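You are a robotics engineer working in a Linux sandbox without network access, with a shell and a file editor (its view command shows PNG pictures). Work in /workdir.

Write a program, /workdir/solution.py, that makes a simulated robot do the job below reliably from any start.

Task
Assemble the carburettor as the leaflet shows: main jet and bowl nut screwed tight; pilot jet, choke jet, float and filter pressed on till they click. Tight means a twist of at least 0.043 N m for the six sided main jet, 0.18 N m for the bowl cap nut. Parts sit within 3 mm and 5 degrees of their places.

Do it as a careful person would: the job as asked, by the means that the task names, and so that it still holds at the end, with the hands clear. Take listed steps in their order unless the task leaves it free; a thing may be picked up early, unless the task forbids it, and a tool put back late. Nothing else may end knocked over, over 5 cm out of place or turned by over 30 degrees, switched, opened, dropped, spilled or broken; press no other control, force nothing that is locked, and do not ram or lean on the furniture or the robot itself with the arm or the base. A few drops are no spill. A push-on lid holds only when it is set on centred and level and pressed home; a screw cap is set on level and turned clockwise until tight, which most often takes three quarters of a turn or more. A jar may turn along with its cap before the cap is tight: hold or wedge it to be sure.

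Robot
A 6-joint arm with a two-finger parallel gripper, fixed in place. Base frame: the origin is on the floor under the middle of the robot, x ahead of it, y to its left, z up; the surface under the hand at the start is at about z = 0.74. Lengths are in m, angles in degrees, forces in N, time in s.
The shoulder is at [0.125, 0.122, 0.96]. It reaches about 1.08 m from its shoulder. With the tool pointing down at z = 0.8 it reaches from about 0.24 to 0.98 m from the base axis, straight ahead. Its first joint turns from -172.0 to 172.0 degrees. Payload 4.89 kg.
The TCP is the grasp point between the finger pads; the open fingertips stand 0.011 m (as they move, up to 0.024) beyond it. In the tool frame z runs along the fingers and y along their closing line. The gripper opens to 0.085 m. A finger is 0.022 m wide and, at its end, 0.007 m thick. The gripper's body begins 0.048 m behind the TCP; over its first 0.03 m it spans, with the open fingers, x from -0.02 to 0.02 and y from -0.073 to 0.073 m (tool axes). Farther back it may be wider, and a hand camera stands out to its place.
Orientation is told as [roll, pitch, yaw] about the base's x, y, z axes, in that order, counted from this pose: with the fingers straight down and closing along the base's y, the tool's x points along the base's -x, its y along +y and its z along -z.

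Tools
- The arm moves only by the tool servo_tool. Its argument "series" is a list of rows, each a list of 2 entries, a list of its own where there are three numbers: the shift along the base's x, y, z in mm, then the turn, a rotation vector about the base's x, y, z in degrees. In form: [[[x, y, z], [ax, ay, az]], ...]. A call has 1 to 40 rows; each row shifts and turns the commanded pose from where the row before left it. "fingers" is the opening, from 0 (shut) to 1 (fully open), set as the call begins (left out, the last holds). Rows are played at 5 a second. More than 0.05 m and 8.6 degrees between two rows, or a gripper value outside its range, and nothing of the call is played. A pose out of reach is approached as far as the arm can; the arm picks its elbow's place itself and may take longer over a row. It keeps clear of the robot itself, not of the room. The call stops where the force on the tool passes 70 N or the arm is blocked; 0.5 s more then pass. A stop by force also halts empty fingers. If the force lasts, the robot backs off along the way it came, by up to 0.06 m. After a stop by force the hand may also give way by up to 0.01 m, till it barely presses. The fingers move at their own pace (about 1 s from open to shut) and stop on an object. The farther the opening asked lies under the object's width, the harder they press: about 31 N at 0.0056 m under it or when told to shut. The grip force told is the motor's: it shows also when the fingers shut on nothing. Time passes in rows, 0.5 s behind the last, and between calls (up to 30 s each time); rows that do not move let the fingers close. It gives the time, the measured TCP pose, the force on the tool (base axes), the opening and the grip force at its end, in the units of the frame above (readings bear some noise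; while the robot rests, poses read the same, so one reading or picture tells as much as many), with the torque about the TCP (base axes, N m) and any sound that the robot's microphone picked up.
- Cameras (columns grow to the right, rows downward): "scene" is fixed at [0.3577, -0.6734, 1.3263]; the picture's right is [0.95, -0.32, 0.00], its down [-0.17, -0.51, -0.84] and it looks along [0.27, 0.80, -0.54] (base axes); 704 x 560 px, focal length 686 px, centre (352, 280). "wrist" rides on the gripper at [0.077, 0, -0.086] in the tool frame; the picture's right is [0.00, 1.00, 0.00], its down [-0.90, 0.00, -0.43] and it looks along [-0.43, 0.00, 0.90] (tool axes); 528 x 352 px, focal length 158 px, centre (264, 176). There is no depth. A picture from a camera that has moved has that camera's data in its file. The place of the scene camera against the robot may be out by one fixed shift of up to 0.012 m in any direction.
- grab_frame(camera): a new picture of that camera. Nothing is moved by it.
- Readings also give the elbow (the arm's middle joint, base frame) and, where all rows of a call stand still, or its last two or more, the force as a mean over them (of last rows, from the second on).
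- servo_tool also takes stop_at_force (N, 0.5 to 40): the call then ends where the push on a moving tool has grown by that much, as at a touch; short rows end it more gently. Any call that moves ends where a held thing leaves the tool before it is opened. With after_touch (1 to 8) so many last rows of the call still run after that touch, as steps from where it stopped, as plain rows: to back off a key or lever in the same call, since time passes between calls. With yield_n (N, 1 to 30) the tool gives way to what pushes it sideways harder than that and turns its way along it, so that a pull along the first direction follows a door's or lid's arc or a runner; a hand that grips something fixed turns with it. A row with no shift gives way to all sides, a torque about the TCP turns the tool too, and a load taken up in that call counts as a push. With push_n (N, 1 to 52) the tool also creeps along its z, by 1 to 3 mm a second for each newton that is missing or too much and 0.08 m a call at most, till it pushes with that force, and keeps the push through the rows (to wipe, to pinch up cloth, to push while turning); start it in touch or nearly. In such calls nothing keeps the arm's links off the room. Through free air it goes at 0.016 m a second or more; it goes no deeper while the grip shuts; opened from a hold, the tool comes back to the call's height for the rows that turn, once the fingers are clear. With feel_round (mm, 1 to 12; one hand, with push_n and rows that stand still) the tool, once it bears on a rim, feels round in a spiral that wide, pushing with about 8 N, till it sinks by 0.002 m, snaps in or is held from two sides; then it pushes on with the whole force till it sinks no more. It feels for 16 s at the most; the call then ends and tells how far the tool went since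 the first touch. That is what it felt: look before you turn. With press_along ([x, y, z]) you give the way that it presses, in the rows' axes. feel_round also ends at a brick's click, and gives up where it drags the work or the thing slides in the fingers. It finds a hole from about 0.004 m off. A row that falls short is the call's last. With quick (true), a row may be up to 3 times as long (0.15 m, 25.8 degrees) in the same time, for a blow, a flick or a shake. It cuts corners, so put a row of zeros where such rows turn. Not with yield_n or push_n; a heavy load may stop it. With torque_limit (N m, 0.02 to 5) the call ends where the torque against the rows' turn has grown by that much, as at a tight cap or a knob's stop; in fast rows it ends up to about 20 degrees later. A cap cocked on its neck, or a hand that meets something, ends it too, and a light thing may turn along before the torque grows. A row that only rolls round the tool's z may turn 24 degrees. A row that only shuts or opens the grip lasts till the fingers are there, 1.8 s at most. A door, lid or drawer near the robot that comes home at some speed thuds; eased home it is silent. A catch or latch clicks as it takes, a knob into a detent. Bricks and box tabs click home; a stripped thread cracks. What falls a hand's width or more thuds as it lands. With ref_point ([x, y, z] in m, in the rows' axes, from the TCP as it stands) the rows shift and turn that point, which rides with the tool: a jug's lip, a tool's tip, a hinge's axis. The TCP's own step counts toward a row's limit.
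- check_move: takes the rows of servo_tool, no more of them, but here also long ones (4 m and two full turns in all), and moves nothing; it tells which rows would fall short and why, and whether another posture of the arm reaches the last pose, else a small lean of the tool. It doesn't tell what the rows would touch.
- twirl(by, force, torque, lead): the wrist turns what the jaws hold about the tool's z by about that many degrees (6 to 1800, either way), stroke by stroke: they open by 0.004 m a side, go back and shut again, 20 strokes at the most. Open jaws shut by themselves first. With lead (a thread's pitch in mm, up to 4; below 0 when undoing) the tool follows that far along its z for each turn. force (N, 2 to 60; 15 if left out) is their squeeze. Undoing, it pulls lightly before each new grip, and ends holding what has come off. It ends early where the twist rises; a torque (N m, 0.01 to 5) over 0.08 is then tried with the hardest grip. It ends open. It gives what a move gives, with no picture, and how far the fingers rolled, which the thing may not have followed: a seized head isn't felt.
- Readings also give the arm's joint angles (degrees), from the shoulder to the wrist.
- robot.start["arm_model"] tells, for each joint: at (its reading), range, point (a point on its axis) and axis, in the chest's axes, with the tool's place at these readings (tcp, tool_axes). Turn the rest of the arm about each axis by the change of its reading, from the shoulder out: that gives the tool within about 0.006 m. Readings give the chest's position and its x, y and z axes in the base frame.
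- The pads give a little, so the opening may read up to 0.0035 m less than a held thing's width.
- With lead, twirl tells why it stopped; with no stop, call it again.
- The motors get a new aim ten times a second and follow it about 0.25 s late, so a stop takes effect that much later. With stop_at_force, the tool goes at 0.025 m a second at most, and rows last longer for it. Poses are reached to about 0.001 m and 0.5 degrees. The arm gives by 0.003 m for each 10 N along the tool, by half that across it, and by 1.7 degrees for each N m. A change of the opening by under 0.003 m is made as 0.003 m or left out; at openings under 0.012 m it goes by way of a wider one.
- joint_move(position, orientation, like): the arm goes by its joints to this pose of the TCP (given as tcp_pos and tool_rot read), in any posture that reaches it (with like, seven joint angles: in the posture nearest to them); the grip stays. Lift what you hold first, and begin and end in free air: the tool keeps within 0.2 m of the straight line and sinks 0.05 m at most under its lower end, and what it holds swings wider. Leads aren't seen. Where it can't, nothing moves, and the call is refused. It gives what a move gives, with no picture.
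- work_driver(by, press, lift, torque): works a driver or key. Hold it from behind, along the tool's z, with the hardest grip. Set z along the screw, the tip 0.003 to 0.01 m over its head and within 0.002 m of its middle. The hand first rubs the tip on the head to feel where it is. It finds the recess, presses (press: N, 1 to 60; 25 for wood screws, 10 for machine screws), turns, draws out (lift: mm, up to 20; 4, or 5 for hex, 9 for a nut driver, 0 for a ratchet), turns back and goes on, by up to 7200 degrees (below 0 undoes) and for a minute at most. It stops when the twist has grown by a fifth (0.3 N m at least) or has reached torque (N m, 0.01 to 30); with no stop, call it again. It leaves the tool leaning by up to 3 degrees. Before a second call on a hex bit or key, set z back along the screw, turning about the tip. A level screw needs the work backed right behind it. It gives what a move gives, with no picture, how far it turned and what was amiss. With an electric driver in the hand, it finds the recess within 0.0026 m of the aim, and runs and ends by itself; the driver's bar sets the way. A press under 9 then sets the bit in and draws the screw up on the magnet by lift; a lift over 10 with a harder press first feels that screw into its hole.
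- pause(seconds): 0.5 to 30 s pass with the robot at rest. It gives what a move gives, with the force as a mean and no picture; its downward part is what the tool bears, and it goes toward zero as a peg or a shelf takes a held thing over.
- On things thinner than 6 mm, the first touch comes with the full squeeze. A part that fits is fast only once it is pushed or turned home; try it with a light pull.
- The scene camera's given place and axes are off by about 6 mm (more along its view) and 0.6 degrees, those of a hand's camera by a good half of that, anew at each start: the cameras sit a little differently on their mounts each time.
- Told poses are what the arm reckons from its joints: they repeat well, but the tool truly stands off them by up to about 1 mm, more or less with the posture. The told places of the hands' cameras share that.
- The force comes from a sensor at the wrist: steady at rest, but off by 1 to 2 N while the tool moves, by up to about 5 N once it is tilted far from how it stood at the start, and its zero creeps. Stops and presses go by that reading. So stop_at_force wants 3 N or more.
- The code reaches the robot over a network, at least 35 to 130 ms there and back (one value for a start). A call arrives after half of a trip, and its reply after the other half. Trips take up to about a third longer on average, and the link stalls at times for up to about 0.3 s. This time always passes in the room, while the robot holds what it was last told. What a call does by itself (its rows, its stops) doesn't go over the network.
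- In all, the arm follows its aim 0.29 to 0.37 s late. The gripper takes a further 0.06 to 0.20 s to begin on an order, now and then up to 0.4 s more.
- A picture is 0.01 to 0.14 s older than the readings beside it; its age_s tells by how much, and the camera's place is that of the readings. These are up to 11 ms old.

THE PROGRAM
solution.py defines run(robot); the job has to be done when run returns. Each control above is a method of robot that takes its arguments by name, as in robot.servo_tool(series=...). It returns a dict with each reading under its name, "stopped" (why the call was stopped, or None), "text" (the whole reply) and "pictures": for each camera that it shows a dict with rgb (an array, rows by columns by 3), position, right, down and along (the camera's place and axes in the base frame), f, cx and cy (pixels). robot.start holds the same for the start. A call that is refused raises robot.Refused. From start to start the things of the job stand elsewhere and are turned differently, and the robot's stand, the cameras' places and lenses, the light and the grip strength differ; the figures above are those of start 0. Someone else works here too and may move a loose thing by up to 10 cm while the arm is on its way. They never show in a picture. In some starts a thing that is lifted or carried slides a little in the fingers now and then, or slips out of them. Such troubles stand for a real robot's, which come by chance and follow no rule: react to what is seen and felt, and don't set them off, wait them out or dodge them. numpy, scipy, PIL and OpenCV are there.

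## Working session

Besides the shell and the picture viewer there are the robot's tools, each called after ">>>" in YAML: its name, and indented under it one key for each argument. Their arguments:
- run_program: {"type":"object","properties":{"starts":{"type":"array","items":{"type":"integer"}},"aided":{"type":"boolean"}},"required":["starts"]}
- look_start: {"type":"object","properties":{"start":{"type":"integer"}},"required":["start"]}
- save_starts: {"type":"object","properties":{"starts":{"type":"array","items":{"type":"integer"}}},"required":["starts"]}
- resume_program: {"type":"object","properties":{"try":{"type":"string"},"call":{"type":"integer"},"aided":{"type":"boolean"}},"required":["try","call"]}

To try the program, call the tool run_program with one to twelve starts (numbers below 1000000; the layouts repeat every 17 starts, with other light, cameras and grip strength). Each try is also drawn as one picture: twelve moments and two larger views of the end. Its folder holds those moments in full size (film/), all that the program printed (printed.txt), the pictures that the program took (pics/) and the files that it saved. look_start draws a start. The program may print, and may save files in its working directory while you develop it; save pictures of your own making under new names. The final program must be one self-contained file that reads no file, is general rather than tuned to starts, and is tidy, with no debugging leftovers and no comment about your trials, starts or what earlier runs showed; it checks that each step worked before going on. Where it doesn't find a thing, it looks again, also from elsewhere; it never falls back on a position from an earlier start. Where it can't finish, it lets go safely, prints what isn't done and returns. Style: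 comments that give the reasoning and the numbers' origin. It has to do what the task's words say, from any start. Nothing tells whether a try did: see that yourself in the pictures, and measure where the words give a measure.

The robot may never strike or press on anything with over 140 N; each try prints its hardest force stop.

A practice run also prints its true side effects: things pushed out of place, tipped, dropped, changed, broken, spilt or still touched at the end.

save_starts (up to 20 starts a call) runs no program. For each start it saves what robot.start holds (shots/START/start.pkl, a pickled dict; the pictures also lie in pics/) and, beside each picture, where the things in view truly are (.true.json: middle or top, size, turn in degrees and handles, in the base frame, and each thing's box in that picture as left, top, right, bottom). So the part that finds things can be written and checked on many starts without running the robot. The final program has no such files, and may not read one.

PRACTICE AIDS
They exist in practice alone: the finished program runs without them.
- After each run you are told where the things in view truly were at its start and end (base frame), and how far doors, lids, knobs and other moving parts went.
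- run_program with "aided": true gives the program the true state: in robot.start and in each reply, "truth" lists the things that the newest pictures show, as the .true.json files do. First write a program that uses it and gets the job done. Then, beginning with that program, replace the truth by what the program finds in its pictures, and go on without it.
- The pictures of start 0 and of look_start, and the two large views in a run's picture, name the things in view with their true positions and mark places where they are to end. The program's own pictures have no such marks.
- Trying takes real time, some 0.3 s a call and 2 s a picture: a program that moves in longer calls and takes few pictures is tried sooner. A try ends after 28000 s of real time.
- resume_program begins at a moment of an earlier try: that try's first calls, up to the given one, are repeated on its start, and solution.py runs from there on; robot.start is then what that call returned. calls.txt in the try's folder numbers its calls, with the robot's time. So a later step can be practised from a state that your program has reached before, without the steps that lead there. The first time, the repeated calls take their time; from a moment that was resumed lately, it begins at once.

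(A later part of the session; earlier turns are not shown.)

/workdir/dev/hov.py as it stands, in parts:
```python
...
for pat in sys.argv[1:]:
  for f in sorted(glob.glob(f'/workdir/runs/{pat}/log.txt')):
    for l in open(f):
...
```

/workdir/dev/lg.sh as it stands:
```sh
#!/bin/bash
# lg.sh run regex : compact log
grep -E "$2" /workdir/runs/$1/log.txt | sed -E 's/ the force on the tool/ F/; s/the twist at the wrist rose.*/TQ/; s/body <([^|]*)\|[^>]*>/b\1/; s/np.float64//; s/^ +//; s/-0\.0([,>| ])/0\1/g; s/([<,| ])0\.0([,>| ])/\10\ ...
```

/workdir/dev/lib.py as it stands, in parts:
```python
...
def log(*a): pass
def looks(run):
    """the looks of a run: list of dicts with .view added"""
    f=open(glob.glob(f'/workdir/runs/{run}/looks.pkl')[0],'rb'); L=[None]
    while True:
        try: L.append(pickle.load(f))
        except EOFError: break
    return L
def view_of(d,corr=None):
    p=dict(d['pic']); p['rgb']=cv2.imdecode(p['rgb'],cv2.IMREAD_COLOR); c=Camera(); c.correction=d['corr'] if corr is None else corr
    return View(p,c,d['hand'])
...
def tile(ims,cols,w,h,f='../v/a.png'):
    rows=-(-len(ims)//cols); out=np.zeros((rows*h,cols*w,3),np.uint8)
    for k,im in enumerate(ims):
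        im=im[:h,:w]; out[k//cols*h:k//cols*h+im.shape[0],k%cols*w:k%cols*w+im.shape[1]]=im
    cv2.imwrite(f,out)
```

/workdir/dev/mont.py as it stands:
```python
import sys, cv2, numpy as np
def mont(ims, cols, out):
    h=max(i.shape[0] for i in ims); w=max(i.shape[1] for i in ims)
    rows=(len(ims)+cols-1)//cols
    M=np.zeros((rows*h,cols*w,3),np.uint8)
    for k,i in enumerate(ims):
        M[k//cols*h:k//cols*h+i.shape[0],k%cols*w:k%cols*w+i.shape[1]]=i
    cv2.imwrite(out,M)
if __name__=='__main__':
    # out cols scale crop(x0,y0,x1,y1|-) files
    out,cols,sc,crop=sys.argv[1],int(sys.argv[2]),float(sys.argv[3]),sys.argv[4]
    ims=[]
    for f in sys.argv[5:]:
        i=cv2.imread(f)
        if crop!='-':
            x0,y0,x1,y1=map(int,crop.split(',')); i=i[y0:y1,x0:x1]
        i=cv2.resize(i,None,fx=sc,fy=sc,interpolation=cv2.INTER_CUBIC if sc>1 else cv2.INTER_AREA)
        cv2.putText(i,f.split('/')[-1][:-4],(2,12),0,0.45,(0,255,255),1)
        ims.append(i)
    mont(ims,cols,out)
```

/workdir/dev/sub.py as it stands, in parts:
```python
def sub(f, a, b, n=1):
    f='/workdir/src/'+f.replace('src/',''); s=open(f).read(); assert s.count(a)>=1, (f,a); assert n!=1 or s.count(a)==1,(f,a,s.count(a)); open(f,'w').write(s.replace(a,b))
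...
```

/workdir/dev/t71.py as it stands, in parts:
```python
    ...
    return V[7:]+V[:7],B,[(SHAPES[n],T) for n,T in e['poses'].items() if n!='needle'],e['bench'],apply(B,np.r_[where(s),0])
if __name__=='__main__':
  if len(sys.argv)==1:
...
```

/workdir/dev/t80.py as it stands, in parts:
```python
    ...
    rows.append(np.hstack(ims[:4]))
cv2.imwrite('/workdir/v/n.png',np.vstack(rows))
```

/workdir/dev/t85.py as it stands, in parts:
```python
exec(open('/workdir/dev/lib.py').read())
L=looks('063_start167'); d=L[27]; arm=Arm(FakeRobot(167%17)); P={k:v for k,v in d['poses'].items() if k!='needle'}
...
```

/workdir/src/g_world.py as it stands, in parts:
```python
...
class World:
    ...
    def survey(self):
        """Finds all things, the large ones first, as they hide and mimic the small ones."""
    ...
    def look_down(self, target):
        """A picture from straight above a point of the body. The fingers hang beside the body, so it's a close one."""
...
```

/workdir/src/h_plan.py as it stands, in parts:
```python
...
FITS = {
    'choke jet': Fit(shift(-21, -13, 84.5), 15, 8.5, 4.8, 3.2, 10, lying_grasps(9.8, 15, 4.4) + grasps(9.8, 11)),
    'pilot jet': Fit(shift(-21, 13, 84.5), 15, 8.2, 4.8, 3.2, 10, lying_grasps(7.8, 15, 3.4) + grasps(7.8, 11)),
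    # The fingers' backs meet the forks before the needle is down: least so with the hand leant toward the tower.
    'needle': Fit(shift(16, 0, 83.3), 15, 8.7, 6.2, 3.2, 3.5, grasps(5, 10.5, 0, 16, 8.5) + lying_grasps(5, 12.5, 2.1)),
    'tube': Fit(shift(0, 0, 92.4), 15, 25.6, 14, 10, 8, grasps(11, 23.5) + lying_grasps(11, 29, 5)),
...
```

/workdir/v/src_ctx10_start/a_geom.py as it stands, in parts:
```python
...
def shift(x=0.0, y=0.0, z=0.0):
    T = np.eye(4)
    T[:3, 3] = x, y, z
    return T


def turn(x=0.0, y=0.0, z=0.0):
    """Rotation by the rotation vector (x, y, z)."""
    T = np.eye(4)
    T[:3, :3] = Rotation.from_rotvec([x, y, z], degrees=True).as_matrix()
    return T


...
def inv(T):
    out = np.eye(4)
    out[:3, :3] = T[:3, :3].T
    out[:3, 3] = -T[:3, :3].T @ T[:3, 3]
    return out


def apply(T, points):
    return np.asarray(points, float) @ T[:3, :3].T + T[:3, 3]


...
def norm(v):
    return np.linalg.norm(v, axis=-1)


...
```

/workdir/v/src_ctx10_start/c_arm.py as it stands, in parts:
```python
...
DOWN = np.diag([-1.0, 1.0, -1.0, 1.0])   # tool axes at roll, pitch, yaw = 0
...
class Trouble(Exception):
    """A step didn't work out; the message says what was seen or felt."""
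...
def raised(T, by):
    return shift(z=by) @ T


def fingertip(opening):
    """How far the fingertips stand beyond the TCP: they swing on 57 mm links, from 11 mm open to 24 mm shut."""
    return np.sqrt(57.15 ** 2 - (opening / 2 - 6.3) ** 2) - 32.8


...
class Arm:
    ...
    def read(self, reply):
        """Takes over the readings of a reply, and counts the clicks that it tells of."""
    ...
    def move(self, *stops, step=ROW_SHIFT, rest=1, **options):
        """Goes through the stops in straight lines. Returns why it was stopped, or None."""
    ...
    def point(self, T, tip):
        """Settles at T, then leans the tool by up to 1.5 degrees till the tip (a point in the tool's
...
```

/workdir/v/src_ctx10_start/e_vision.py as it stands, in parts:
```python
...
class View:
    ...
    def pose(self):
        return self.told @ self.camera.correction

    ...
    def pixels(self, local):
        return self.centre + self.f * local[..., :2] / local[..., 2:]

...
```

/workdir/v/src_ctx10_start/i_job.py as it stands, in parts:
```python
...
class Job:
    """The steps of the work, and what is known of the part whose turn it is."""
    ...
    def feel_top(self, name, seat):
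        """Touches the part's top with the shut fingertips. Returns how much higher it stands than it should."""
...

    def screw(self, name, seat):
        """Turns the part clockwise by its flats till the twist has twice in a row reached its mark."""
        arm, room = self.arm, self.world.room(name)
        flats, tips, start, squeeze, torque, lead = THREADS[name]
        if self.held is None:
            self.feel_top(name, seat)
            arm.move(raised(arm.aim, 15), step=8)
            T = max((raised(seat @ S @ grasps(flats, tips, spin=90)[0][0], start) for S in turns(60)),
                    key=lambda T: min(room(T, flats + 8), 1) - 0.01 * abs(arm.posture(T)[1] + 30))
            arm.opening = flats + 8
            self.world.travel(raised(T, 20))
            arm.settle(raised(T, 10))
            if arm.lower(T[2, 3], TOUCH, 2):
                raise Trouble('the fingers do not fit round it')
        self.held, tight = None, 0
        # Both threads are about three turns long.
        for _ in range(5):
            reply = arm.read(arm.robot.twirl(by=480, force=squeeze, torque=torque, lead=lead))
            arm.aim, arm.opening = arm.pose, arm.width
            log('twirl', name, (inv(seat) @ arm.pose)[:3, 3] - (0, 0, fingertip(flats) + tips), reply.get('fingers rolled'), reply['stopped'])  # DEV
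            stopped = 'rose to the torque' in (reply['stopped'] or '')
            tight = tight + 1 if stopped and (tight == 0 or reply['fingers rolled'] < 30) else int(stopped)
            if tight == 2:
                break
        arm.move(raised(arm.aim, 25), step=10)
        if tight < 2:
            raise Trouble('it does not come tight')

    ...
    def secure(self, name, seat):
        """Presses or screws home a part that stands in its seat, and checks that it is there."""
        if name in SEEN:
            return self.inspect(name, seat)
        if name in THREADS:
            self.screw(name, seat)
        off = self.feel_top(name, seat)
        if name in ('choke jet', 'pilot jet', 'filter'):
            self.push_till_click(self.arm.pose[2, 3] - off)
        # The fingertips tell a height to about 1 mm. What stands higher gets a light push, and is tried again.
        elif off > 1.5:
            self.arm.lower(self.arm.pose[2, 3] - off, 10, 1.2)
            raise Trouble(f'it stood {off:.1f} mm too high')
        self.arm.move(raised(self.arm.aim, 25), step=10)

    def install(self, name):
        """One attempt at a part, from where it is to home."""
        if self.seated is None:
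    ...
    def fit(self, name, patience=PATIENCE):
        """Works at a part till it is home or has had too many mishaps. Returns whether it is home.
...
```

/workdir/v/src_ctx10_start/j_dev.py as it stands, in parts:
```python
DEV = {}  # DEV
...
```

```bash
cd /workdir && for r in runs/071_*; do echo == $r; dev/lg.sh ${r#runs/} 'needle|DOWN|DRAG|TROUBLE' 120 | grep -v 'see\|survey\|plan\|last look\|done'; done
```

```text
== runs/071_start187
98 p18 grip needle 4.80 30.40
100 p18 TROUBLE needle it slipped out of the fingers
100 p19 SLIP needle <-80.4,-131.6,35.9|-0.3,-0.1,149.0> TRUE -4.4,-6.2,-40.8 tilt 90
148 p26 grip needle 4.80 30.50
162 p27 laid needle -0.05
184 p30 grip needle 4.80 30.30
192 p32 hover needle b0.3,0.3,0 TRUE 0.1,-0.1,0.2 tilt 1
200 p32 offer needle 0.00 0 <-0.3,0,2.9|-1.0,0,0.2> -0.3,-0.9,-0.2 None
213 p32 feel needle 0.50  F
218 p33 DOWN 0 <90.7,20.0,77.5|23.1,-178.5,-0.3> TRUE -0.1,-0.1,0.9 tilt 0
226 p33 feel needle 0.40  F
229 p33 DRAG 13.13 1.5,0.8,-0.2 -0.6,-0.4,2.7 -1.8,-0.9,3.3
234 p34 DOWN 1 <90.1,-19.9,77.7|23.4,178.3,-0.4> TRUE -0.1,-0.1,0.9 tilt 0
243 p34 feel needle 0.50  F
246 p34 DRAG 193.13 -1.9,-0.1,-0.1 -0.3,-0.4,2.7 0.4,-0.1,2.9
251 p35 DOWN 2 <90.3,20.4,77.3|-22.8,178.4,-0.1> TRUE -0.1,-0.1,0.9 tilt 6
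260 p35 feel needle 0.40  F
263 p35 DRAG 230.12 -2.6,-2.1,0 0.2,-0.6,2.3 1.3,0.8,2.6
268 p36 DOWN 3 <90.8,19.4,77.5|-22.7,178.5,0> TRUE -0.1,-0.1,0.9 tilt 11
277 p36 feel needle 0.60  F
280 p36 DRAG 410.12 1.3,1.9,-0.1 -0.1,0,2.4 -0.3,-0.7,2.0
285 p37 DOWN 4 <90.9,-19.5,77.2|23.3,178.2,0.1> TRUE -0.1,0.9,0.9 tilt 0
== runs/071_start188
94 p18 grip needle 4.80 27.20
102 p20 hover needle b0.1,0.1,-0.1 
107 p20 offer needle 0.00 0 <0,0.0,3.1|-0.1,0.2,-0.1> -0.2,0.4,-0.4 None
119 p20 feel needle 0.22  F
124 p21 DOWN 0 <92.8,-8.3,77.2|-10.3,-179.6,-0.8> TRUE 0.1,-0.1,0.8 tilt 0
132 p21 feel needle 0.32  F
135 p21 DRAG 146.52 -2.3,1.9,0.2 0,0.1,2.7 0.6,-0.7,2.7
140 p22 DOWN 1 <92.9,-8.7,77.2|10.1,179.6,-0.3> TRUE 0.1,-1.1,0.8 tilt 0
152 p22 feel needle 0.12  F
154 p22 DRAG 326.52 0.8,-0.5,0.1 0,0.4,2.9 -0.9,0.7,3.5
159 p23 DOWN 2 <92.0,-8.7,77.3|10.0,179.4,-0.2> TRUE 0.1,-1.1,0.8 tilt 0
169 p23 feel needle 0.02  F
172 p23 DRAG 132.02 -1.7,1.7,0.1 -0.3,0,2.8 0.8,-1.0,2.7
178 p24 DOWN 3 <92.8,-8.9,77.7|10.3,179.5,0.3> TRUE 0.1,-0.1,0.8 tilt 9
186 p24 feel needle 0.12  F
189 p24 DRAG 312.02 0.3,-1.2,-0.1 0.1,0,2.9 -0.2,0.5,3.1
194 p25 DOWN 4 <92.1,-8.8,77.6|10.0,179.6,0> TRUE 0.1,-0.1,0.8 tilt 9
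== runs/071_start189
95 p18 grip needle 4.90 41.70
103 p20 hover needle b0.3,0,0.2 
107 p20 offer needle 0.00 0 <0.1,0.1,3.0|0.1,0.1,-0.2> 0.6,-0.7,0.5 None
120 p20 feel needle -0.66  F
125 p21 DOWN 0 <92.9,-8.8,77.8|10.4,179.6,0.5> TRUE -0.1,-0.4,0.1 tilt 0
135 p21 feel needle -0.36  F
138 p21 DRAG 10.53 3.1,0.9,-0.1 0.2,-0.3,3.4 -0.1,-0.7,2.9
143 p22 DOWN 1 <92.9,-8.7,77.8|9.6,179.6,-0.3> TRUE -0.1,-0.4,0.1 tilt 6
151 p22 feel needle -0.46  F
154 p22 DRAG 190.53 -1.9,-0.3,-0.1 0.2,-0.4,3.7 0.6,-0.6,3.1
159 p23 DOWN 2 <93.2,-8.7,77.8|9.9,179.6,0> TRUE -0.1,-0.4,0.1 tilt 0
167 p23 feel needle -0.56  F
170 p23 DRAG 75.29 1.0,2.3,-0.1 0.7,-0.6,2.7 -0.2,-2.0,3.2
175 p24 DOWN 3 <93.2,-8.1,77.3|9.4,179.7,0.2> TRUE -0.1,0.6,0.1 tilt 7
184 p24 feel needle -0.46  F
186 p24 DRAG 255.29 -0.6,-1.8,-0.3 1.0,-0.6,3.1 0.9,1.3,2.9
191 p25 DOWN 4 <92.7,-8.8,77.8|10.1,179.6,0> TRUE -0.1,-0.4,0.1 tilt 0
== runs/071_start190
128 p26 grip needle 4.80 30.00
136 p28 hover needle b0.2,0.3,0.1 
143 p28 offer needle 0.00 0 <0.2,-0.1,2.3|1.0,-0.9,0.4> 0.1,0,1.0 None
158 p28 feel needle 0.29  F
163 p29 DOWN 0 <91.4,19.7,77.9|-22.3,178.4,0.4> TRUE 0.3,-0.2,0.4 tilt 0
172 p29 feel needle 0.09  F
175 p29 DRAG 293.22 1.1,-1.5,0.2 -0.4,0,3.3 -1.2,0.7,3.9
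180 p30 DOWN 1 <90.5,20.1,77.9|-22.5,178.5,-0.3> TRUE 0.3,-0.2,0.4 tilt 10
189 p30 feel needle 0.09  F
192 p30 DRAG 473.22 -1.1,1.3,0.1 -0.2,0.1,3.6 0.1,-0.1,3.4
197 p31 DOWN 2 <89.8,20.1,78.0|-23.4,178.2,-0.3> TRUE 0.3,0.8,0.4 tilt 2
205 p31 feel needle 0.29  F
208 p31 DRAG 339.19 2.4,-0.5,0.2 -0.1,0.2,4.4 -1.6,0.6,3.5
214 p32 DOWN 3 <90.7,20.3,77.4|-22.8,178.3,-0.1> TRUE 1.3,-0.2,0.4 tilt 6
222 p32 feel needle 0.19  F
225 p32 DRAG 519.19 -1.7,0.6,-0.1 0,0.5,3.4 0.1,0.7,3.3
230 p33 DOWN 4 <90.5,20.3,78.1|22.8,-178.4,-0.4> TRUE 0.3,0.8,0.4 tilt 0
== runs/071_start191
98 p18 grip needle 5.20 21.20
108 p20 hover needle b0.3,0.2,0 
116 p20 offer needle 0.00 0 <0.2,0.8,3.1|1.1,0.1,0.1> 0.6,-0.3,0.8 None
131 p20 feel needle 0.53  F
136 p21 DOWN 0 <92.9,-9.6,77.6|-11.4,-179.6,0.2> TRUE -0.3,-0.2,0.8 tilt 0
146 p21 feel needle 0.53  F
150 p21 DRAG 256.27 -0.9,-2.3,-0.1 0.4,0.3,3.7 1.0,1.5,4.3
155 p22 DOWN 1 <91.8,-9.1,77.6|11.7,179.6,0.3> TRUE -0.3,-0.2,0.8 tilt 6
167 p22 feel needle 0.43  F
170 p22 DRAG 436.27 0.4,1.6,0.1 1.0,-0.4,2.8 0.5,-1.0,3.7
176 p23 DOWN 2 <92.9,-9.7,77.9|-11.1,-179.6,-0.2> TRUE -0.3,-0.2,0.8 tilt 0
185 p23 feel needle 0.53  F
188 p23 DRAG 63.81 0.6,2.1,-0.2 0.3,-0.6,3.6 -1.2,-2.0,3.6
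193 p24 DOWN 3 <92.4,-9.1,77.5|10.7,179.6,0> TRUE -0.3,-0.2,0.8 tilt 10
202 p24 feel needle 0.53  F
205 p24 DRAG 243.81 -0.8,-0.7,-0.1 0.2,-1.0,3.1 1.0,-0.5,3.0
210 p25 DOWN 4 <92.7,-9.1,77.1|-11.1,-179.6,-0.3> TRUE -0.3,-0.2,0.8 tilt 9
== runs/071_start192
95 p18 grip needle 4.80 36.60
103 p20 hover needle b0.2,0.3,0 TRUE 0.3,0.3,0.5 tilt 2
109 p20 offer needle 0.00 0 <-0.3,0.1,2.2|0.4,0,0> 0,0.5,-0.8 None
121 p20 feel needle 0.53  F
126 p21 DOWN 0 <90.9,18.3,77.5|-21.4,178.6,0.2> TRUE -0.1,-0.1,0.8 tilt 0
134 p21 feel needle 0.43  F
137 p21 DRAG 324.75 1.5,-1.6,0.4 -0.3,0.3,2.8 -1.4,1.0,3.3
142 p22 DOWN 1 <90.3,18.2,78.1|-20.9,178.6,0> TRUE -0.1,-0.1,0.8 tilt 7
150 p22 feel needle 0.53  F
153 p22 DRAG 504.75 -1.3,1.7,0.1 0.1,0.5,2.8 1.4,-0.1,3.2
158 p23 DOWN 2 <91.1,18.7,77.8|21.4,-178.6,-0.1> TRUE -0.1,0.9,0.8 tilt 0
168 p23 feel needle 0.43  F
171 p23 DRAG 235.86 -1.4,-1.4,0.3 0,0.2,2.6 0.9,1.0,3.1
176 p24 DOWN 3 <91.1,18.3,78.0|20.6,-178.7,-0.3> TRUE -0.1,-0.1,0.8 tilt 8
185 p24 feel needle 0.53  F
188 p24 DRAG 415.86 1.2,1.5,0.2 0.1,0.4,2.6 -0.5,-0.2,3.5
193 p25 DOWN 4 <91.1,18.5,77.7|-21.4,178.6,0.2> TRUE -0.1,0.9,0.8 tilt 0
```

```bash
cd /workdir && cat > dev/t86.py <<'E'
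exec(open('/workdir/dev/lib.py').read())
import re
def samples(pat):
    for f in sorted(glob.glob(f'/workdir/runs/{pat}/log.txt')):
        run=f.split('/')[-2]; L=looks(run)
        for m in re.finditer(r'p(\d+) DOWN .*tilt (\d+)',open(f).read()): yield run,int(m[1]),int(m[2]),L[int(m[1])]
if __name__=='__main__':
    ims=[]
    for run,p,t,d in samples(sys.argv[1]):
        v=view_of(d); B=d['poses']['body']
        g=np.mgrid[-9:9:0.1,-9:9:0.1]; pts=apply(B,np.c_[16+g[1].ravel(),-g[0].ravel(),np.full(g[0].size,95.)])
        uv=v.pixels(apply(inv(v.pose),pts)).reshape(180,180,2).astype(np.float32)
        im=cv2.remap(v.rgb[:,:,::-1],uv,None,cv2.INTER_CUBIC); cv2.putText(im,str(t),(3,15),0,0.55,(0,0,255),2); ims.append(im)
    tile(ims,5,180,180,'/workdir/v/n.png')
E
python3 dev/t86.py '071_*'
```

```text
(no output)
```

View /workdir/v/n.png

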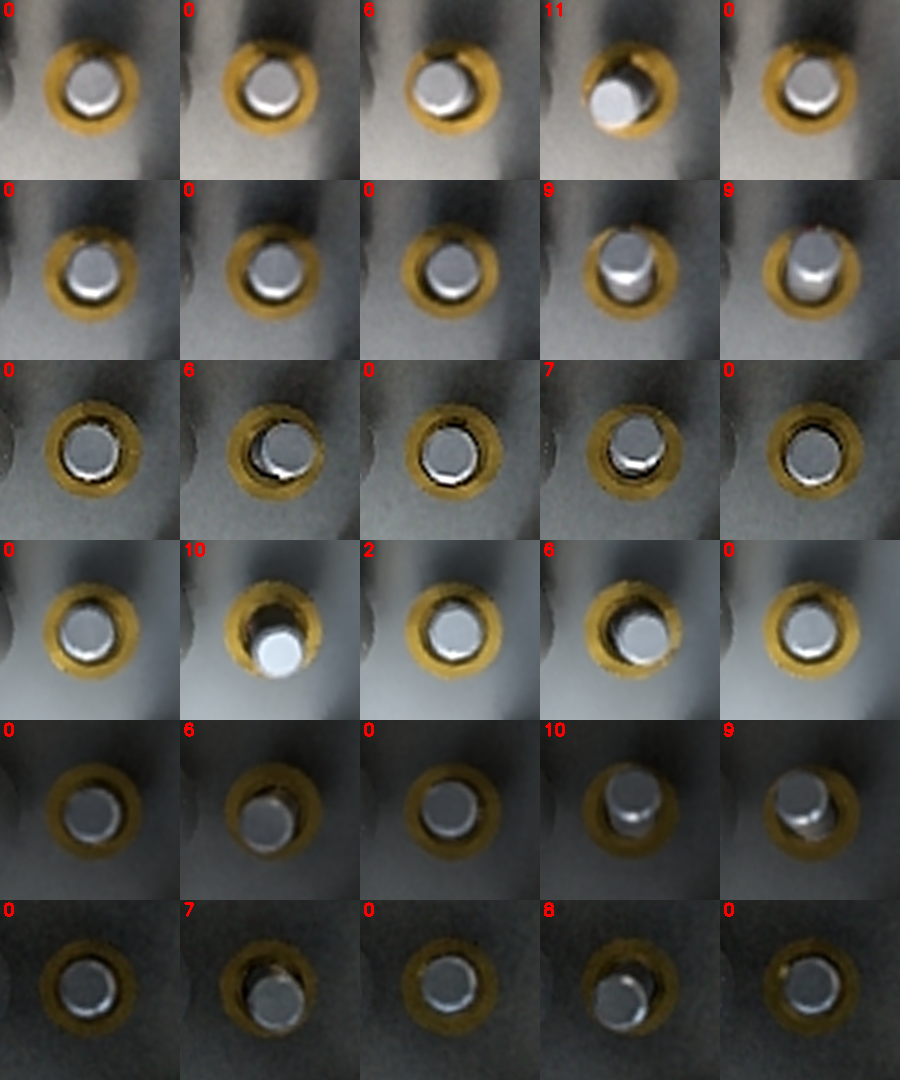

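```bash
cd /workdir && tail -50 src/f_find.py; cat > dev/t87.py <<'E'
exec(open('/workdir/dev/t86.py').read().split("if __name__")[0])
def needle_lean(view, seat):
    r, g, b = view.rgb.astype(np.float32).transpose(2, 0, 1)
    plane = np.mgrid[-7:7.1:0.25, -7:7.1:0.25].reshape(2, -1).T
    rim = seat[:3, 3] + (0, 0, 8.7)
    uv = view.pixels(apply(inv(view.pose), rim + np.c_[plane, 0 * plane[:, 0]])).astype(np.float32)
    brass = cv2.remap((r - b) / (r + g + b + 20), uv[None], None, cv2.INTER_LINEAR)[0]
    shifts = plane[norm(plane) < 2.6]
    def band(middle, inner, outer):
        return np.abs(norm(plane - middle) - (inner + outer) / 2) < (outer - inner) / 2
    middle = max(shifts*0.5, key=lambda c: brass[band(c, 4, 5)].mean() - brass[band(c, 5, 6)].mean())
    ring = band(middle, 3.4, 4.8)
    level = (np.median(brass[ring]) + np.median(brass[band(middle, 5.5, 6.5)])) / 2
    eye = view.eye - rim
    scale = eye[2] / (eye[2] - 7)
    def cover(top):
        return (level - brass)[ring & (norm(plane - eye[:2] - scale * (middle + top - eye[:2])) < 2.5 * scale)].sum() - 1e-3 * norm(top)
    top=max(shifts, key=cover)
    return top, middle, level, cover(top), eye
for run,p,t,d in samples(sys.argv[1]):
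    v=view_of(d); top,m,lv,c,eye=needle_lean(v,d['poses']['body']@FITS['needle'].seat)
    print(run,p,'tilt',t,'off %.2f'%norm(top),top,m,'%.2f %.1f'%(lv,c),eye.round(0))
E
python3 dev/t87.py '071_*' | sort -k4 -n
```

```text
    rim, within = (apply(pose, np.c_[sides * (29.1 - d, 33.2 - d), np.full(len(sides), 31)]) for d in (1.4, 6))
    rim, within = (np.hstack([view.lookup(view.rgb.sum(2), points) for view in views]) for points in (rim, within))
    shown = (rim > 0) & (within > 0)
    log('  rim', np.median(within[shown] / rim[shown]))  # DEV
    return not shown.any() or np.median(within[shown] / rim[shown]) > 0.85


def float_is_upright(views, pose, others):
    """Only its hinge tells: it stands 2.9 mm over the middle of the lobes, or as much under it.

    The fit of its height comes out about 1 mm low.
    """
    lobes, hinge = Shape(float_solids()[:2]), Shape(float_solids()[2:])
    midway = pose @ shift(z=-2.9)
    seen = refine(views, hinge, midway, (2, 2, 5, 0, 0, 2), (3, 2, 1, 0), others + [(lobes, pose)])
    log('  hinge', seen[2, 3] - midway[2, 3])  # DEV
    return seen[2, 3] - midway[2, 3] > -1.2


def right_way_up(views, name, pose, others):
    """The pose of a bowl or float that lies flat, turned over if a closer look says so."""
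    if name not in ('bowl', 'float') or abs(pose[2, 2]) < 0.8:
        return pose
    turned = pose @ shift(z=2 * SHAPES[name].middle[2]) @ turn(y=180)
    up, down = (pose, turned) if pose[2, 2] > 0 else (turned, pose)
    upright = bowl_is_upright(views, up) if name == 'bowl' else float_is_upright(views, up, others)
    return up if upright else down


def find_leaflets(views, body):
    """Poses of the leaflets behind the body: a 420 mm lower edge, with white behind it and bench before it."""
    step = 3.0
    x, y = np.mgrid[-40:360:step, -1000:600:step]
    points = apply(body, np.c_[x.ravel(), y.ravel(), np.zeros(x.size)])
    white, bench = (plan_of(views, c, points, [(SHAPES['body'], body)]) for c in ('white', 'bench'))
    plan = (white - bench).reshape(x.shape).astype(np.float32)
    dx, dy = np.mgrid[-105:106:step, -240:241:step]
    scores, yaws = [], np.arange(-20.0, 21.0)
    for yaw in yaws:
        u, v = np.tensordot(turn(z=-yaw)[:2, :2], [dx, dy], 1)
        sheet = (u > 0) & (u < 12) & (np.abs(v) < 210)
        around = (u > -12) & (u < 12) & ~sheet
        scores.append(cv2.filter2D(plan, -1, (sheet / sheet.sum() - around / around.sum()).astype(np.float32)))
    scores, found = np.array(scores), []
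    # Pure white behind pure bench would score 2.
    while scores.max() > 0.8:
        k, i, j = np.unravel_index(scores.argmax(), scores.shape)
        found.append(body @ shift(x[i, j], y[i, j]) @ turn(z=yaws[k]))
        scores[:, np.abs(y - y[i, j]) < 420] = 0
    return found
071_start187 33 tilt 0 off 0.00 [0. 0.] [0.   0.38] 0.14 0.0 [ 1. -1. 71.]
071_start187 34 tilt 0 off 0.00 [0. 0.] [0.  0.5] 0.15 0.0 [-0. -1. 71.]
071_start187 37 tilt 0 off 0.00 [0. 0.] [0.  0.5] 0.15 0.0 [ 0. -1. 70.]
071_start188 21 tilt 0 off 0.00 [0. 0.] [ 0.25 -0.25] 0.12 0.0 [-2. -2. 70.]
071_start188 22 tilt 0 off 0.00 [0. 0.] [0.5 0. ] 0.13 0.0 [-1. -2. 70.]
071_start188 23 tilt 0 off 0.00 [0. 0.] [0.25 0.  ] 0.12 0.0 [-3. -2. 70.]
071_start189 21 tilt 0 off 0.00 [0. 0.] [0.25 0.  ] 0.13 0.0 [-0.  3. 68.]
071_start189 23 tilt 0 off 0.00 [0. 0.] [ 0.25 -0.25] 0.13 0.0 [-0.  3. 68.]
071_start189 25 tilt 0 off 0.56 [-0.25 -0.5 ] [ 0.5  -0.25] 0.13 0.3 [-0.  2. 68.]
071_start190 29 tilt 0 off 0.00 [0. 0.] [ 0.   -0.12] 0.11 0.0 [ 0.  2. 71.]
071_start190 33 tilt 0 off 0.00 [0. 0.] [0.12 0.  ] 0.11 0.0 [ 0.  3. 71.]
071_start191 21 tilt 0 off 0.79 [ 0.25 -0.75] [0.25 0.  ] 0.13 0.5 [ 5. -0. 71.]
071_start191 23 tilt 0 off 0.00 [0. 0.] [0.12 0.  ] 0.13 0.0 [ 5. -1. 71.]
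071_start192 21 tilt 0 off 0.00 [0. 0.] [-0.25  0.12] 0.13 0.0 [ 1.  1. 71.]
071_start192 23 tilt 0 off 0.00 [0. 0.] [-0.12  0.25] 0.13 0.0 [ 1.  2. 71.]
071_start192 25 tilt 0 off 0.00 [0. 0.] [0.   0.25] 0.13 0.0 [ 1.  2. 71.]
071_start190 31 tilt 2 off 0.00 [0. 0.] [0.38 0.  ] 0.11 0.0 [-1.  2. 71.]
071_start187 35 tilt 6 off 1.25 [-1.25  0.  ] [0.12 0.25] 0.13 3.1 [ 1.  0. 70.]
071_start189 22 tilt 6 off 1.12 [1.  0.5] [ 0.62 -0.38] 0.12 3.6 [-0.  3. 67.]
071_start190 32 tilt 6 off 1.12 [ 1.  -0.5] [ 0.38 -0.12] 0.11 3.8 [ 0.  3. 70.]
071_start191 22 tilt 6 off 1.82 [-0.5  -1.75] [ 0.12 -0.25] 0.12 8.7 [ 4.  0. 71.]
071_start189 24 tilt 7 off 1.27 [0.25 1.25] [ 0.5  -0.12] 0.13 1.5 [ 0.  2. 68.]
071_start192 22 tilt 7 off 2.36 [ 1.25 -2.  ] [-0.12 -0.12] 0.13 12.8 [-0.  2. 71.]
071_start192 24 tilt 8 off 2.24 [-1. -2.] [-0.25  0.12] 0.13 16.1 [ 1.  2. 71.]
071_start188 24 tilt 9 off 1.68 [-0.75  1.5 ] [0.12 0.12] 0.12 6.4 [-2. -2. 70.]
071_start188 25 tilt 9 off 1.75 [0.   1.75] [0.38 0.12] 0.12 8.3 [-3. -3. 71.]
071_start191 25 tilt 9 off 2.24 [-1.  2.] [-0.12  0.  ] 0.12 11.8 [ 4. -1. 71.]
071_start190 30 tilt 10 off 2.06 [ 0.5 -2. ] [ 0.38 -0.25] 0.11 15.5 [-0.  3. 71.]
071_start191 24 tilt 10 off 1.90 [0.75 1.75] [-0.12  0.25] 0.12 8.0 [ 4. -0. 71.]
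071_start187 36 tilt 11 off 2.30 [-1.75 -1.5 ] [-0.12  0.  ] 0.14 12.9 [ 1. -1. 71.]
```

```bash
cd /workdir && cat > /tmp/e2.py <<'E'
exec(open('/workdir/dev/sub.py').read())
sub('src/f_find.py',"""def find_leaflets(views, body):""",'''def needle_lean(view, seat):
    """How far the needle's top stands off the middle of its seat, along x and y, by a picture from above.

    The seat's rim is a brass ring from radius 3.3 to 5 mm. The top, 7 mm higher, hides a piece of it as it leans.
    """
    r, g, b = view.rgb.astype(np.float32).transpose(2, 0, 1)
    rim, plane = seat[:3, 3] + (0, 0, 8.7), np.mgrid[-7:7.1:0.25, -7:7.1:0.25].reshape(2, -1).T
    pixels = view.pixels(apply(inv(view.pose), rim + np.pad(plane, ((0, 0), (0, 1))))).astype(np.float32)
    warm = cv2.remap((r - b) / (r + g + b + 20), pixels[None], None, cv2.INTER_LINEAR)[0]
    shifts, eye = plane[norm(plane) < 2.6], view.eye - rim

    def band(middle, inner, outer):
        return (norm(plane - middle) >= inner) & (norm(plane - middle) < outer)

    middle = max(shifts / 2, key=lambda m: warm[band(m, 4, 5)].mean() - warm[band(m, 5, 6)].mean())
    ring = band(middle, 3.4, 4.8)
    steel = (np.median(warm[ring]) + np.median(warm[band(middle, 5.5, 6.5)])) / 2 - warm
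    scale = eye[2] / (eye[2] - 7)
    return max(shifts, key=lambda top: steel[ring & band(eye[:2] + scale * (middle + top - eye[:2]), 0, 2.5 * scale)]
               .sum() - 0.001 * norm(top))


def find_leaflets(views, body):''')
sub('src/i_job.py',"""    def screw(self, name, seat):""",'''    def stand_up(self, seat):
        """Sees to it that the needle stands upright. If it leans, a fingertip draws its top back.

        Within 5 degrees it rights itself, and its top is at most 0.7 mm off the middle; beyond that
        it falls against the rim, and its top is 1.3 mm off or more.
        """
        arm = self.arm
        for _ in range(4):
            lean = needle_lean(self.world.look_down(seat[:3, 3] + (0, 0, 15.5)), seat)
            log('LEAN', lean, norm(lean), self.world.told('needle', seat))  # DEV
            if norm(lean) < 0.9:
                return
            self.feel_top('needle', seat)
            # A millimetre deeper, the pad bears on it with 3 N. Its foot is at the far wall, so it goes past the middle.
            arm.move(raised(arm.aim, -1), rest=2)
            arm.point(shift(*-lean * (1 + 0.5 / norm(lean))) @ arm.pose, np.array([0, 0, fingertip(0)]))
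            arm.move(raised(arm.aim, 25), step=5)
        raise Trouble('it leans in its seat')

    def screw(self, name, seat):''')
sub('src/i_job.py',"""            raise Trouble(f'it stood {off:.1f} mm too high')
        self.arm.move(raised(self.arm.aim, 25), step=10)
""","""            raise Trouble(f'it stood {off:.1f} mm too high')
        self.arm.move(raised(self.arm.aim, 25), step=10)
        if name == 'needle':
            self.stand_up(seat)
""")
E
python3 /tmp/e2.py && grep -n "def shift" -A4 src/a_geom.py && cat > dev/n4.py <<'E'


def _assemble(job):  # DEV
    arm, w = job.arm, job.world  # DEV
    rng = np.random.default_rng(int(abs(arm.pose[0, 3] * 1000 + arm.pose[1, 3] * 77)))  # DEV
    w.survey()  # DEV
    if not job.fit('needle'): return  # DEV
    seat = w.poses.pop('needle')  # DEV
    for k in range(5):  # DEV
        a = rng.uniform(0, 360)  # DEV
        job.feel_top('needle', seat)  # DEV
        arm.move(raised(arm.aim, -1), rest=2)  # DEV
        arm.move(shift(*turn(z=a)[:3, 0] * 3.5) @ arm.aim, step=1, rest=2)  # DEV
        log('DRAG', a)  # DEV
        arm.move(raised(arm.aim, 4), raised(arm.aim, 25), step=10)  # DEV
        try: job.stand_up(seat)  # DEV
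        except Trouble as e: log('TROUBLE', e)  # DEV
Job.assemble = _assemble  # DEV
E
./build.sh src/[a-j]_*.py dev/n4.py
```

```text
25:def shift(x=0.0, y=0.0, z=0.0):
26-    T = np.eye(4)
27-    T[:3, 3] = x, y, z
28-    return T
29-
```

>>> run_program:
  starts: [193,195,196,197,198,199,200,201]
  aided: true

```text
start 193: the program ran to its end; ended at 270 s after 130 calls; force stops 0; side effects: none; picture: runs/072_start193/film.png
truly, at the start (base frame, m): float needle middle [0.78, -0.267, 0.748], turned 25.0 degrees; emulsion tube middle [0.603, 0.069, 0.756], turned -5.0 degrees; bowl gasket middle [0.659, -0.33, 0.755], turned -99.0 degrees; drilled float bowl middle [0.598, -0.136, 0.756], turned -129.0 degrees; fibre washer middle [0.746, 0.048, 0.758], turned -93.0 degrees; pilot jet middle [0.844, -0.181, 0.744], turned -98.0 degrees; choke jet middle [0.695, -0.045, 0.745], turned -145.0 degrees; six sided main jet middle [0.68, -0.006, 0.744], turned -102.0 degrees; twin float middle [0.841, 0.01, 0.749], turned -139.0 degrees; bowl cap nut middle [0.6, -0.405, 0.751], turned -43.0 degrees; fuel filter middle [0.819, -0.505, 0.751], turned 171.0 degrees
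truly, at the end (base frame, m): float needle middle [0.766, -0.14, 0.832], turned -136.0 degrees; emulsion tube middle [0.603, 0.069, 0.756], turned -5.0 degrees; bowl gasket middle [0.659, -0.33, 0.755], turned -99.0 degrees; drilled float bowl middle [0.598, -0.136, 0.756], turned -129.0 degrees; fibre washer middle [0.746, 0.048, 0.758], turned -93.0 degrees; pilot jet middle [0.844, -0.181, 0.744], turned -98.0 degrees; choke jet middle [0.695, -0.045, 0.745], turned -145.0 degrees; six sided main jet middle [0.68, -0.006, 0.744], turned -102.0 degrees; twin float middle [0.841, 0.01, 0.749], turned -139.0 degrees; bowl cap nut middle [0.6, -0.405, 0.751], turned -43.0 degrees; fuel filter middle [0.819, -0.505, 0.751], turned 171.0 degrees; ribbed board middle [0.659, -0.33, 0.747], turned -99.0 degrees; jet block middle [0.723, 0.094, 0.748], turned -93.0 degrees; peg block middle [0.79, -0.41, 0.748], turned -90.0 degrees; carburettor leaflet middle [1.016, -0.16, 0.873], turned -87.0 degrees; ten amp fuse middle [0.703, -0.54, 0.759], turned -90.0 degrees
Not fitted: choke jet, pilot jet, tube, main jet, float, gasket, bowl, washer, nut, filter

start 195: the program ran to its end; ended at 282 s after 142 calls; force stops 0; side effects: none; picture: runs/072_start195/film.png
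truly, at the start (base frame, m): emulsion tube middle [0.702, 0.057, 0.756], turned -37.0 degrees; bowl gasket middle [0.647, -0.185, 0.755], turned -100.0 degrees; drilled float bowl middle [0.773, -0.303, 0.756], turned 99.0 degrees; fibre washer middle [0.547, 0.07, 0.758], turned -75.0 degrees; pilot jet middle [0.681, 0.211, 0.744], turned 85.0 degrees; choke jet middle [0.522, -0.158, 0.745], turned 151.0 degrees; six sided main jet middle [0.704, -0.043, 0.744], turned 67.0 degrees; twin float middle [0.627, 0.119, 0.749], turned 88.0 degrees; bowl cap nut middle [0.579, -0.306, 0.751], turned 130.0 degrees; fuel filter middle [0.412, -0.123, 0.751], turned 15.0 degrees; jet block middle [0.512, 0.108, 0.748], turned -75.0 degrees
truly, at the end (base frame, m): float needle middle [0.616, -0.04, 0.832], turned -79.0 degrees; emulsion tube middle [0.702, 0.057, 0.756], turned -37.0 degrees; bowl gasket middle [0.647, -0.185, 0.755], turned -100.0 degrees; drilled float bowl middle [0.773, -0.303, 0.756], turned 99.0 degrees; fibre washer middle [0.547, 0.07, 0.758], turned -75.0 degrees; pilot jet middle [0.681, 0.211, 0.744], turned 85.0 degrees; choke jet middle [0.522, -0.158, 0.745], turned 151.0 degrees; six sided main jet middle [0.704, -0.043, 0.744], turned 67.0 degrees; twin float middle [0.627, 0.119, 0.749], turned 88.0 degrees; bowl cap nut middle [0.579, -0.306, 0.751], turned 130.0 degrees; fuel filter middle [0.412, -0.123, 0.751], turned 15.0 degrees; carburettor leaflet middle [0.88, 0.016, 0.873], turned -99.0 degrees; ribbed board middle [0.647, -0.185, 0.747], turned -100.0 degrees; jet block middle [0.512, 0.108, 0.748], turned -75.0 degrees; peg block middle [0.64, -0.31, 0.748], turned -90.0 degrees; fifteen amp fuse middle [0.607, -0.44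, 0.759], turned -90.0 degrees
Not fitted: choke jet, pilot jet, tube, main jet, float, gasket, bowl, washer, nut, filter

start 196: the program ran to its end; ended at 320 s after 162 calls; force stops 0; side effects: none; picture: runs/072_start196/film.png
truly, at the start (base frame, m): float needle middle [0.671, 0.302, 0.748], turned -144.0 degrees; emulsion tube middle [0.52, -0.043, 0.756], turned 52.0 degrees; bowl gasket middle [0.606, -0.153, 0.755], turned -76.0 degrees; drilled float bowl middle [0.765, -0.163, 0.756], turned 115.0 degrees; fibre washer middle [0.606, 0.037, 0.758], turned -121.0 degrees; pilot jet middle [0.604, 0.208, 0.744], turned -66.0 degrees; choke jet middle [0.699, -0.188, 0.745], turned 61.0 degrees; six sided main jet middle [0.753, 0.293, 0.744], turned 84.0 degrees; twin float middle [0.604, 0.272, 0.749], turned 106.0 degrees; bowl cap nut middle [0.535, -0.135, 0.751], turned -116.0 degrees; fuel filter middle [0.69, -0.247, 0.751], turned -152.0 degrees
truly, at the end (base frame, m): float needle middle [0.716, -0.04, 0.832], turned -169.0 degrees; emulsion tube middle [0.52, -0.043, 0.756], turned 52.0 degrees; bowl gasket middle [0.606, -0.153, 0.755], turned -76.0 degrees; drilled float bowl middle [0.765, -0.163, 0.756], turned 115.0 degrees; fibre washer middle [0.606, 0.037, 0.758], turned -121.0 degrees; pilot jet middle [0.604, 0.208, 0.744], turned -66.0 degrees; choke jet middle [0.699, -0.188, 0.745], turned 61.0 degrees; six sided main jet middle [0.753, 0.293, 0.744], turned 84.0 degrees; twin float middle [0.604, 0.272, 0.749], turned 106.0 degrees; bowl cap nut middle [0.535, -0.135, 0.751], turned -116.0 degrees; fuel filter middle [0.69, -0.247, 0.751], turned -152.0 degrees; carburettor leaflet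 middle [0.98, 0.015, 0.873], turned -101.0 degrees; jet block middle [0.608, 0.088, 0.748], turned -121.0 degrees; ribbed board middle [0.606, -0.153, 0.747], turned -76.0 degrees; peg block middle [0.74, -0.31, 0.748], turned -90.0 degrees; fifteen amp fuse middle [0.707, -0.44, 0.759], turned -90.0 degrees
Not fitted: choke jet, pilot jet, tube, main jet, float, gasket, bowl, washer, nut, filter

start 197: the program ran to its end; ended at 329 s after 167 calls; force stops 0; side effects: none; picture: runs/072_start197/film.png
truly, at the start (base frame, m): float needle middle [0.574, -0.187, 0.748], turned -95.0 degrees; emulsion tube middle [0.592, -0.031, 0.756], turned 61.0 degrees; bowl gasket middle [0.59, -0.279, 0.755], turned -101.0 degrees; drilled float bowl middle [0.495, -0.051, 0.756], turned 28.0 degrees; fibre washer middle [0.702, 0.069, 0.758], turned -56.0 degrees; pilot jet middle [0.573, -0.071, 0.744], turned -107.0 degrees; choke jet middle [0.737, -0.084, 0.745], turned -61.0 degrees; six sided main jet middle [0.563, -0.156, 0.744], turned -28.0 degrees; twin float middle [0.525, 0.227, 0.749], turned -156.0 degrees; bowl cap nut middle [0.659, -0.293, 0.751], turned 81.0 degrees; fuel filter middle [0.457, -0.136, 0.751], turned -173.0 degrees; jet block middle [0.656, 0.092, 0.748], turned -56.0 degrees
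truly, at the end (base frame, m): float needle middle [0.666, -0.09, 0.832], turned 107.0 degrees; emulsion tube middle [0.592, -0.031, 0.756], turned 61.0 degrees; bowl gasket middle [0.59, -0.279, 0.755], turned -101.0 degrees; drilled float bowl middle [0.495, -0.051, 0.756], turned 28.0 degrees; fibre washer middle [0.702, 0.069, 0.758], turned -56.0 degrees; pilot jet middle [0.573, -0.071, 0.744], turned -107.0 degrees; choke jet middle [0.737, -0.084, 0.745], turned -61.0 degrees; six sided main jet middle [0.55, -0.081, 0.744], turned -23.0 degrees; twin float middle [0.525, 0.227, 0.749], turned -156.0 degrees; bowl cap nut middle [0.659, -0.293, 0.751], turned 81.0 degrees; fuel filter middle [0.457, -0.136, 0.751], turned -173.0 degrees; ribbed board middle [0.59, -0.279, 0.747], turned -101.0 degrees; jet block middle [0.656, 0.092, 0.748], turned -56.0 degrees; peg block middle [0.69, -0.36, 0.748], turned -90.0 degrees; carburettor leaflet middle [0.92, 0.0, 0.873], turned -92.0 degrees; ten amp fuse middle [0.603, -0.49, 0.759], turned -90.0 degrees
Not fitted: choke jet, pilot jet, tube, main jet, float, gasket, bowl, washer, nut, filter

start 198: the program ran to its end; ended at 248 s after 123 calls; force stops 0; side effects: none; picture: runs/072_start198/film.png
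truly, at the start (base frame, m): float needle middle [0.601, 0.15, 0.748], turned 121.0 degrees; emulsion tube middle [0.708, 0.109, 0.756], turned -74.0 degrees; bowl gasket middle [0.678, -0.147, 0.755], turned -70.0 degrees; drilled float bowl middle [0.8, -0.148, 0.756], turned 60.0 degrees; fibre washer middle [0.7, 0.169, 0.758], turned -114.0 degrees; pilot jet middle [0.656, 0.053, 0.744], turned -21.0 degrees; choke jet middle [0.646, 0.091, 0.745], turned -87.0 degrees; six sided main jet middle [0.599, -0.127, 0.744], turned -63.0 degrees; twin float middle [0.872, 0.297, 0.749], turned -161.0 degrees; bowl cap nut middle [0.583, -0.003, 0.751], turned -116.0 degrees; fuel filter middle [0.866, -0.019, 0.751], turned 71.0 degrees
truly, at the end (base frame, m): float needle middle [0.766, 0.01, 0.832], turned 127.0 degrees; emulsion tube middle [0.708, 0.109, 0.756], turned -74.0 degrees; bowl gasket middle [0.678, -0.147, 0.755], turned -70.0 degrees; drilled float bowl middle [0.8, -0.148, 0.756], turned 60.0 degrees; fibre washer middle [0.7, 0.169, 0.758], turned -114.0 degrees; pilot jet middle [0.656, 0.053, 0.744], turned -21.0 degrees; choke jet middle [0.646, 0.091, 0.745], turned -87.0 degrees; six sided main jet middle [0.599, -0.127, 0.744], turned -63.0 degrees; twin float middle [0.872, 0.297, 0.749], turned -161.0 degrees; bowl cap nut middle [0.583, -0.003, 0.751], turned -116.0 degrees; fuel filter middle [0.866, -0.019, 0.751], turned 71.0 degrees; carburettor leaflet middle [1.009, -0.058, 0.873], turned -88.0 degrees; ribbed board middle [0.678, -0.147, 0.747], turned -70.0 degrees; peg block middle [0.79, -0.26, 0.748], turned -90.0 degrees; jet block middle [0.696, 0.22, 0.748], turned -114.0 degrees; fifteen amp fuse middle [0.757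, -0.39, 0.759], turned -90.0 degrees
Not fitted: choke jet, pilot jet, tube, main jet, float, gasket, bowl, washer, nut, filter

start 199: the program ran to its end; ended at 263 s after 132 calls; force stops 0; side effects: none; picture: runs/072_start199/film.png
truly, at the start (base frame, m): float needle middle [0.655, -0.014, 0.748], turned 41.0 degrees; bowl gasket middle [0.537, -0.287, 0.755], turned -111.0 degrees; drilled float bowl middle [0.542, -0.413, 0.756], turned 85.0 degrees; fibre washer middle [0.51, -0.037, 0.758], turned -92.0 degrees; pilot jet middle [0.412, 0.107, 0.744], turned -79.0 degrees; choke jet middle [0.64, -0.046, 0.745], turned -166.0 degrees; six sided main jet middle [0.559, 0.11, 0.744], turned 27.0 degrees; twin float middle [0.654, -0.306, 0.749], turned 172.0 degrees; bowl cap nut middle [0.454, -0.287, 0.751], turned 54.0 degrees; fuel filter middle [0.456, -0.123, 0.751], turned -62.0 degrees; ribbed board middle [0.537, -0.287, 0.747], turned -111.0 degrees; peg block middle [0.64, -0.41, 0.748], turned -90.0 degrees; ten amp fuse middle [0.553, -0.54, 0.759], turned -90.0 degrees; jet block middle [0.487, 0.009, 0.748], turned -92.0 degrees; fifteen amp fuse middle [0.607, -0.54, 0.759], turned -90.0 degrees; thirty amp fuse middle [0.553, -0.57, 0.759], turned -90.0 degrees
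truly, at the end (base frame, m): float needle middle [0.616, -0.14, 0.832], turned -127.0 degrees; emulsion tube middle [0.658, -0.165, 0.756], turned 153.0 degrees; bowl gasket middle [0.537, -0.287, 0.755], turned -111.0 degrees; drilled float bowl middle [0.542, -0.413, 0.756], turned 85.0 degrees; fibre washer middle [0.51, -0.037, 0.758], turned -92.0 degrees; pilot jet middle [0.412, 0.107, 0.744], turned -79.0 degrees; choke jet middle [0.64, -0.046, 0.745], turned -166.0 degrees; six sided main jet middle [0.559, 0.11, 0.744], turned 27.0 degrees; twin float middle [0.654, -0.306, 0.749], turned 172.0 degrees; bowl cap nut middle [0.454, -0.287, 0.751], turned 54.0 degrees; fuel filter middle [0.456, -0.123, 0.751], turned -62.0 degrees; ribbed board middle [0.537, -0.287, 0.747], turned -111.0 degrees; jet block middle [0.487, 0.009, 0.748], turned -92.0 degrees; peg block middle [0.64, -0.41, 0.748], turned -90.0 degrees; carburettor leaflet middle [0.875, -0.194, 0.873], turned -78.0 degrees; ten amp fuse middle [0.553, -0.54, 0.759], turned -90.0 degrees
Not fitted: choke jet, pilot jet, tube, main jet, float, gasket, bowl, washer, nut, filter

start 200: the program ran to its end; ended at 246 s after 119 calls; force stops 0; side effects: none; picture: runs/072_start200/film.png
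truly, at the start (base frame, m): emulsion tube middle [0.688, -0.072, 0.756], turned -28.0 degrees; bowl gasket middle [0.349, -0.375, 0.755], turned -145.0 degrees; drilled float bowl middle [0.452, -0.264, 0.756], turned 30.0 degrees; fibre washer middle [0.572, -0.238, 0.758], turned -142.0 degrees; pilot jet middle [0.693, -0.302, 0.744], turned 70.0 degrees; choke jet middle [0.652, -0.318, 0.745], turned -122.0 degrees; six sided main jet middle [0.49, -0.357, 0.75], turned 135.0 degrees; twin float middle [0.778, -0.296, 0.749], turned -136.0 degrees; bowl cap nut middle [0.341, -0.531, 0.751], turned -49.0 degrees; fuel filter middle [0.491, -0.464, 0.751], turned 150.0 degrees; ribbed board middle [0.349, -0.375, 0.747], turned -145.0 degrees; jet block middle [0.592, -0.191, 0.748], turned -142.0 degrees
truly, at the end (base frame, m): float needle middle [0.549, -0.393, 0.832], turned -146.0 degrees; emulsion tube middle [0.688, -0.072, 0.756], turned -28.0 degrees; bowl gasket middle [0.349, -0.375, 0.755], turned -145.0 degrees; drilled float bowl middle [0.452, -0.264, 0.756], turned 30.0 degrees; fibre washer middle [0.572, -0.238, 0.758], turned -142.0 degrees; pilot jet middle [0.693, -0.302, 0.744], turned 70.0 degrees; choke jet middle [0.652, -0.318, 0.745], turned -122.0 degrees; six sided main jet middle [0.49, -0.357, 0.75], turned 135.0 degrees; twin float middle [0.778, -0.296, 0.749], turned -136.0 degrees; bowl cap nut middle [0.341, -0.531, 0.751], turned -49.0 degrees; fuel filter middle [0.491, -0.464, 0.751], turned 150.0 degrees; carburettor leaflet middle [0.674, -0.591, 0.873], turned -137.0 degrees; ribbed board middle [0.349, -0.375, 0.747], turned -145.0 degrees; jet block middle [0.592, -0.191, 0.748], turned -142.0 degrees; peg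 block middle [0.375, -0.601, 0.748], turned -135.0 degrees; fifteen amp fuse middle [0.26, -0.67, 0.759], turned -135.0 degrees
Not fitted: choke jet, pilot jet, tube, main jet, float, gasket, bowl, washer, nut, filter

start 201: the program ran to its end; ended at 290 s after 140 calls; force stops 0; side effects: none; picture: runs/072_start201/film.png
truly, at the start (base frame, m): emulsion tube middle [0.699, 0.185, 0.756], turned -124.0 degrees; bowl gasket middle [0.52, -0.233, 0.755], turned -69.0 degrees; drilled float bowl middle [0.668, 0.067, 0.756], turned -66.0 degrees; fibre washer middle [0.505, -0.04, 0.758], turned -106.0 degrees; pilot jet middle [0.59, 0.084, 0.744], turned 173.0 degrees; choke jet middle [0.485, -0.138, 0.745], turned 142.0 degrees; six sided main jet middle [0.595, -0.194, 0.744], turned 79.0 degrees; twin float middle [0.558, 0.144, 0.749], turned 175.0 degrees; bowl cap nut middle [0.496, -0.37, 0.751], turned 83.0 degrees; fuel filter middle [0.611, -0.404, 0.751], turned -4.0 degrees; slotted block middle [0.58, -0.535, 0.748], turned -90.0 degrees
truly, at the end (base frame, m): float needle middle [0.616, -0.09, 0.832], turned 12.0 degrees; bowl gasket middle [0.52, -0.233, 0.755], turned -69.0 degrees; drilled float bowl middle [0.668, 0.067, 0.756], turned -66.0 degrees; fibre washer middle [0.505, -0.04, 0.758], turned -106.0 degrees; pilot jet middle [0.59, 0.084, 0.744], turned 173.0 degrees; choke jet middle [0.485, -0.138, 0.745], turned 142.0 degrees; six sided main jet middle [0.595, -0.194, 0.744], turned 79.0 degrees; twin float middle [0.558, 0.144, 0.749], turned 175.0 degrees; bowl cap nut middle [0.496, -0.37, 0.751], turned 83.0 degrees; fuel filter middle [0.611, -0.404, 0.751], turned -4.0 degrees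; jet block middle [0.494, 0.011, 0.748], turned -106.0 degrees; ribbed board middle [0.52, -0.233, 0.747], turned -69.0 degrees; peg block middle [0.64, -0.36, 0.748], turned -90.0 degrees; carburettor leaflet middle [0.855, -0.163, 0.873], turned -81.0 degrees; ten amp fuse middle [0.553, -0.49, 0.759], turned -90.0 degrees; thirty amp fuse middle [0.553, -0.52, 0.759], turned -90.0 degrees
Not fitted: choke jet, pilot jet, tube, main jet, float, gasket, bowl, washer, nut, filter
```

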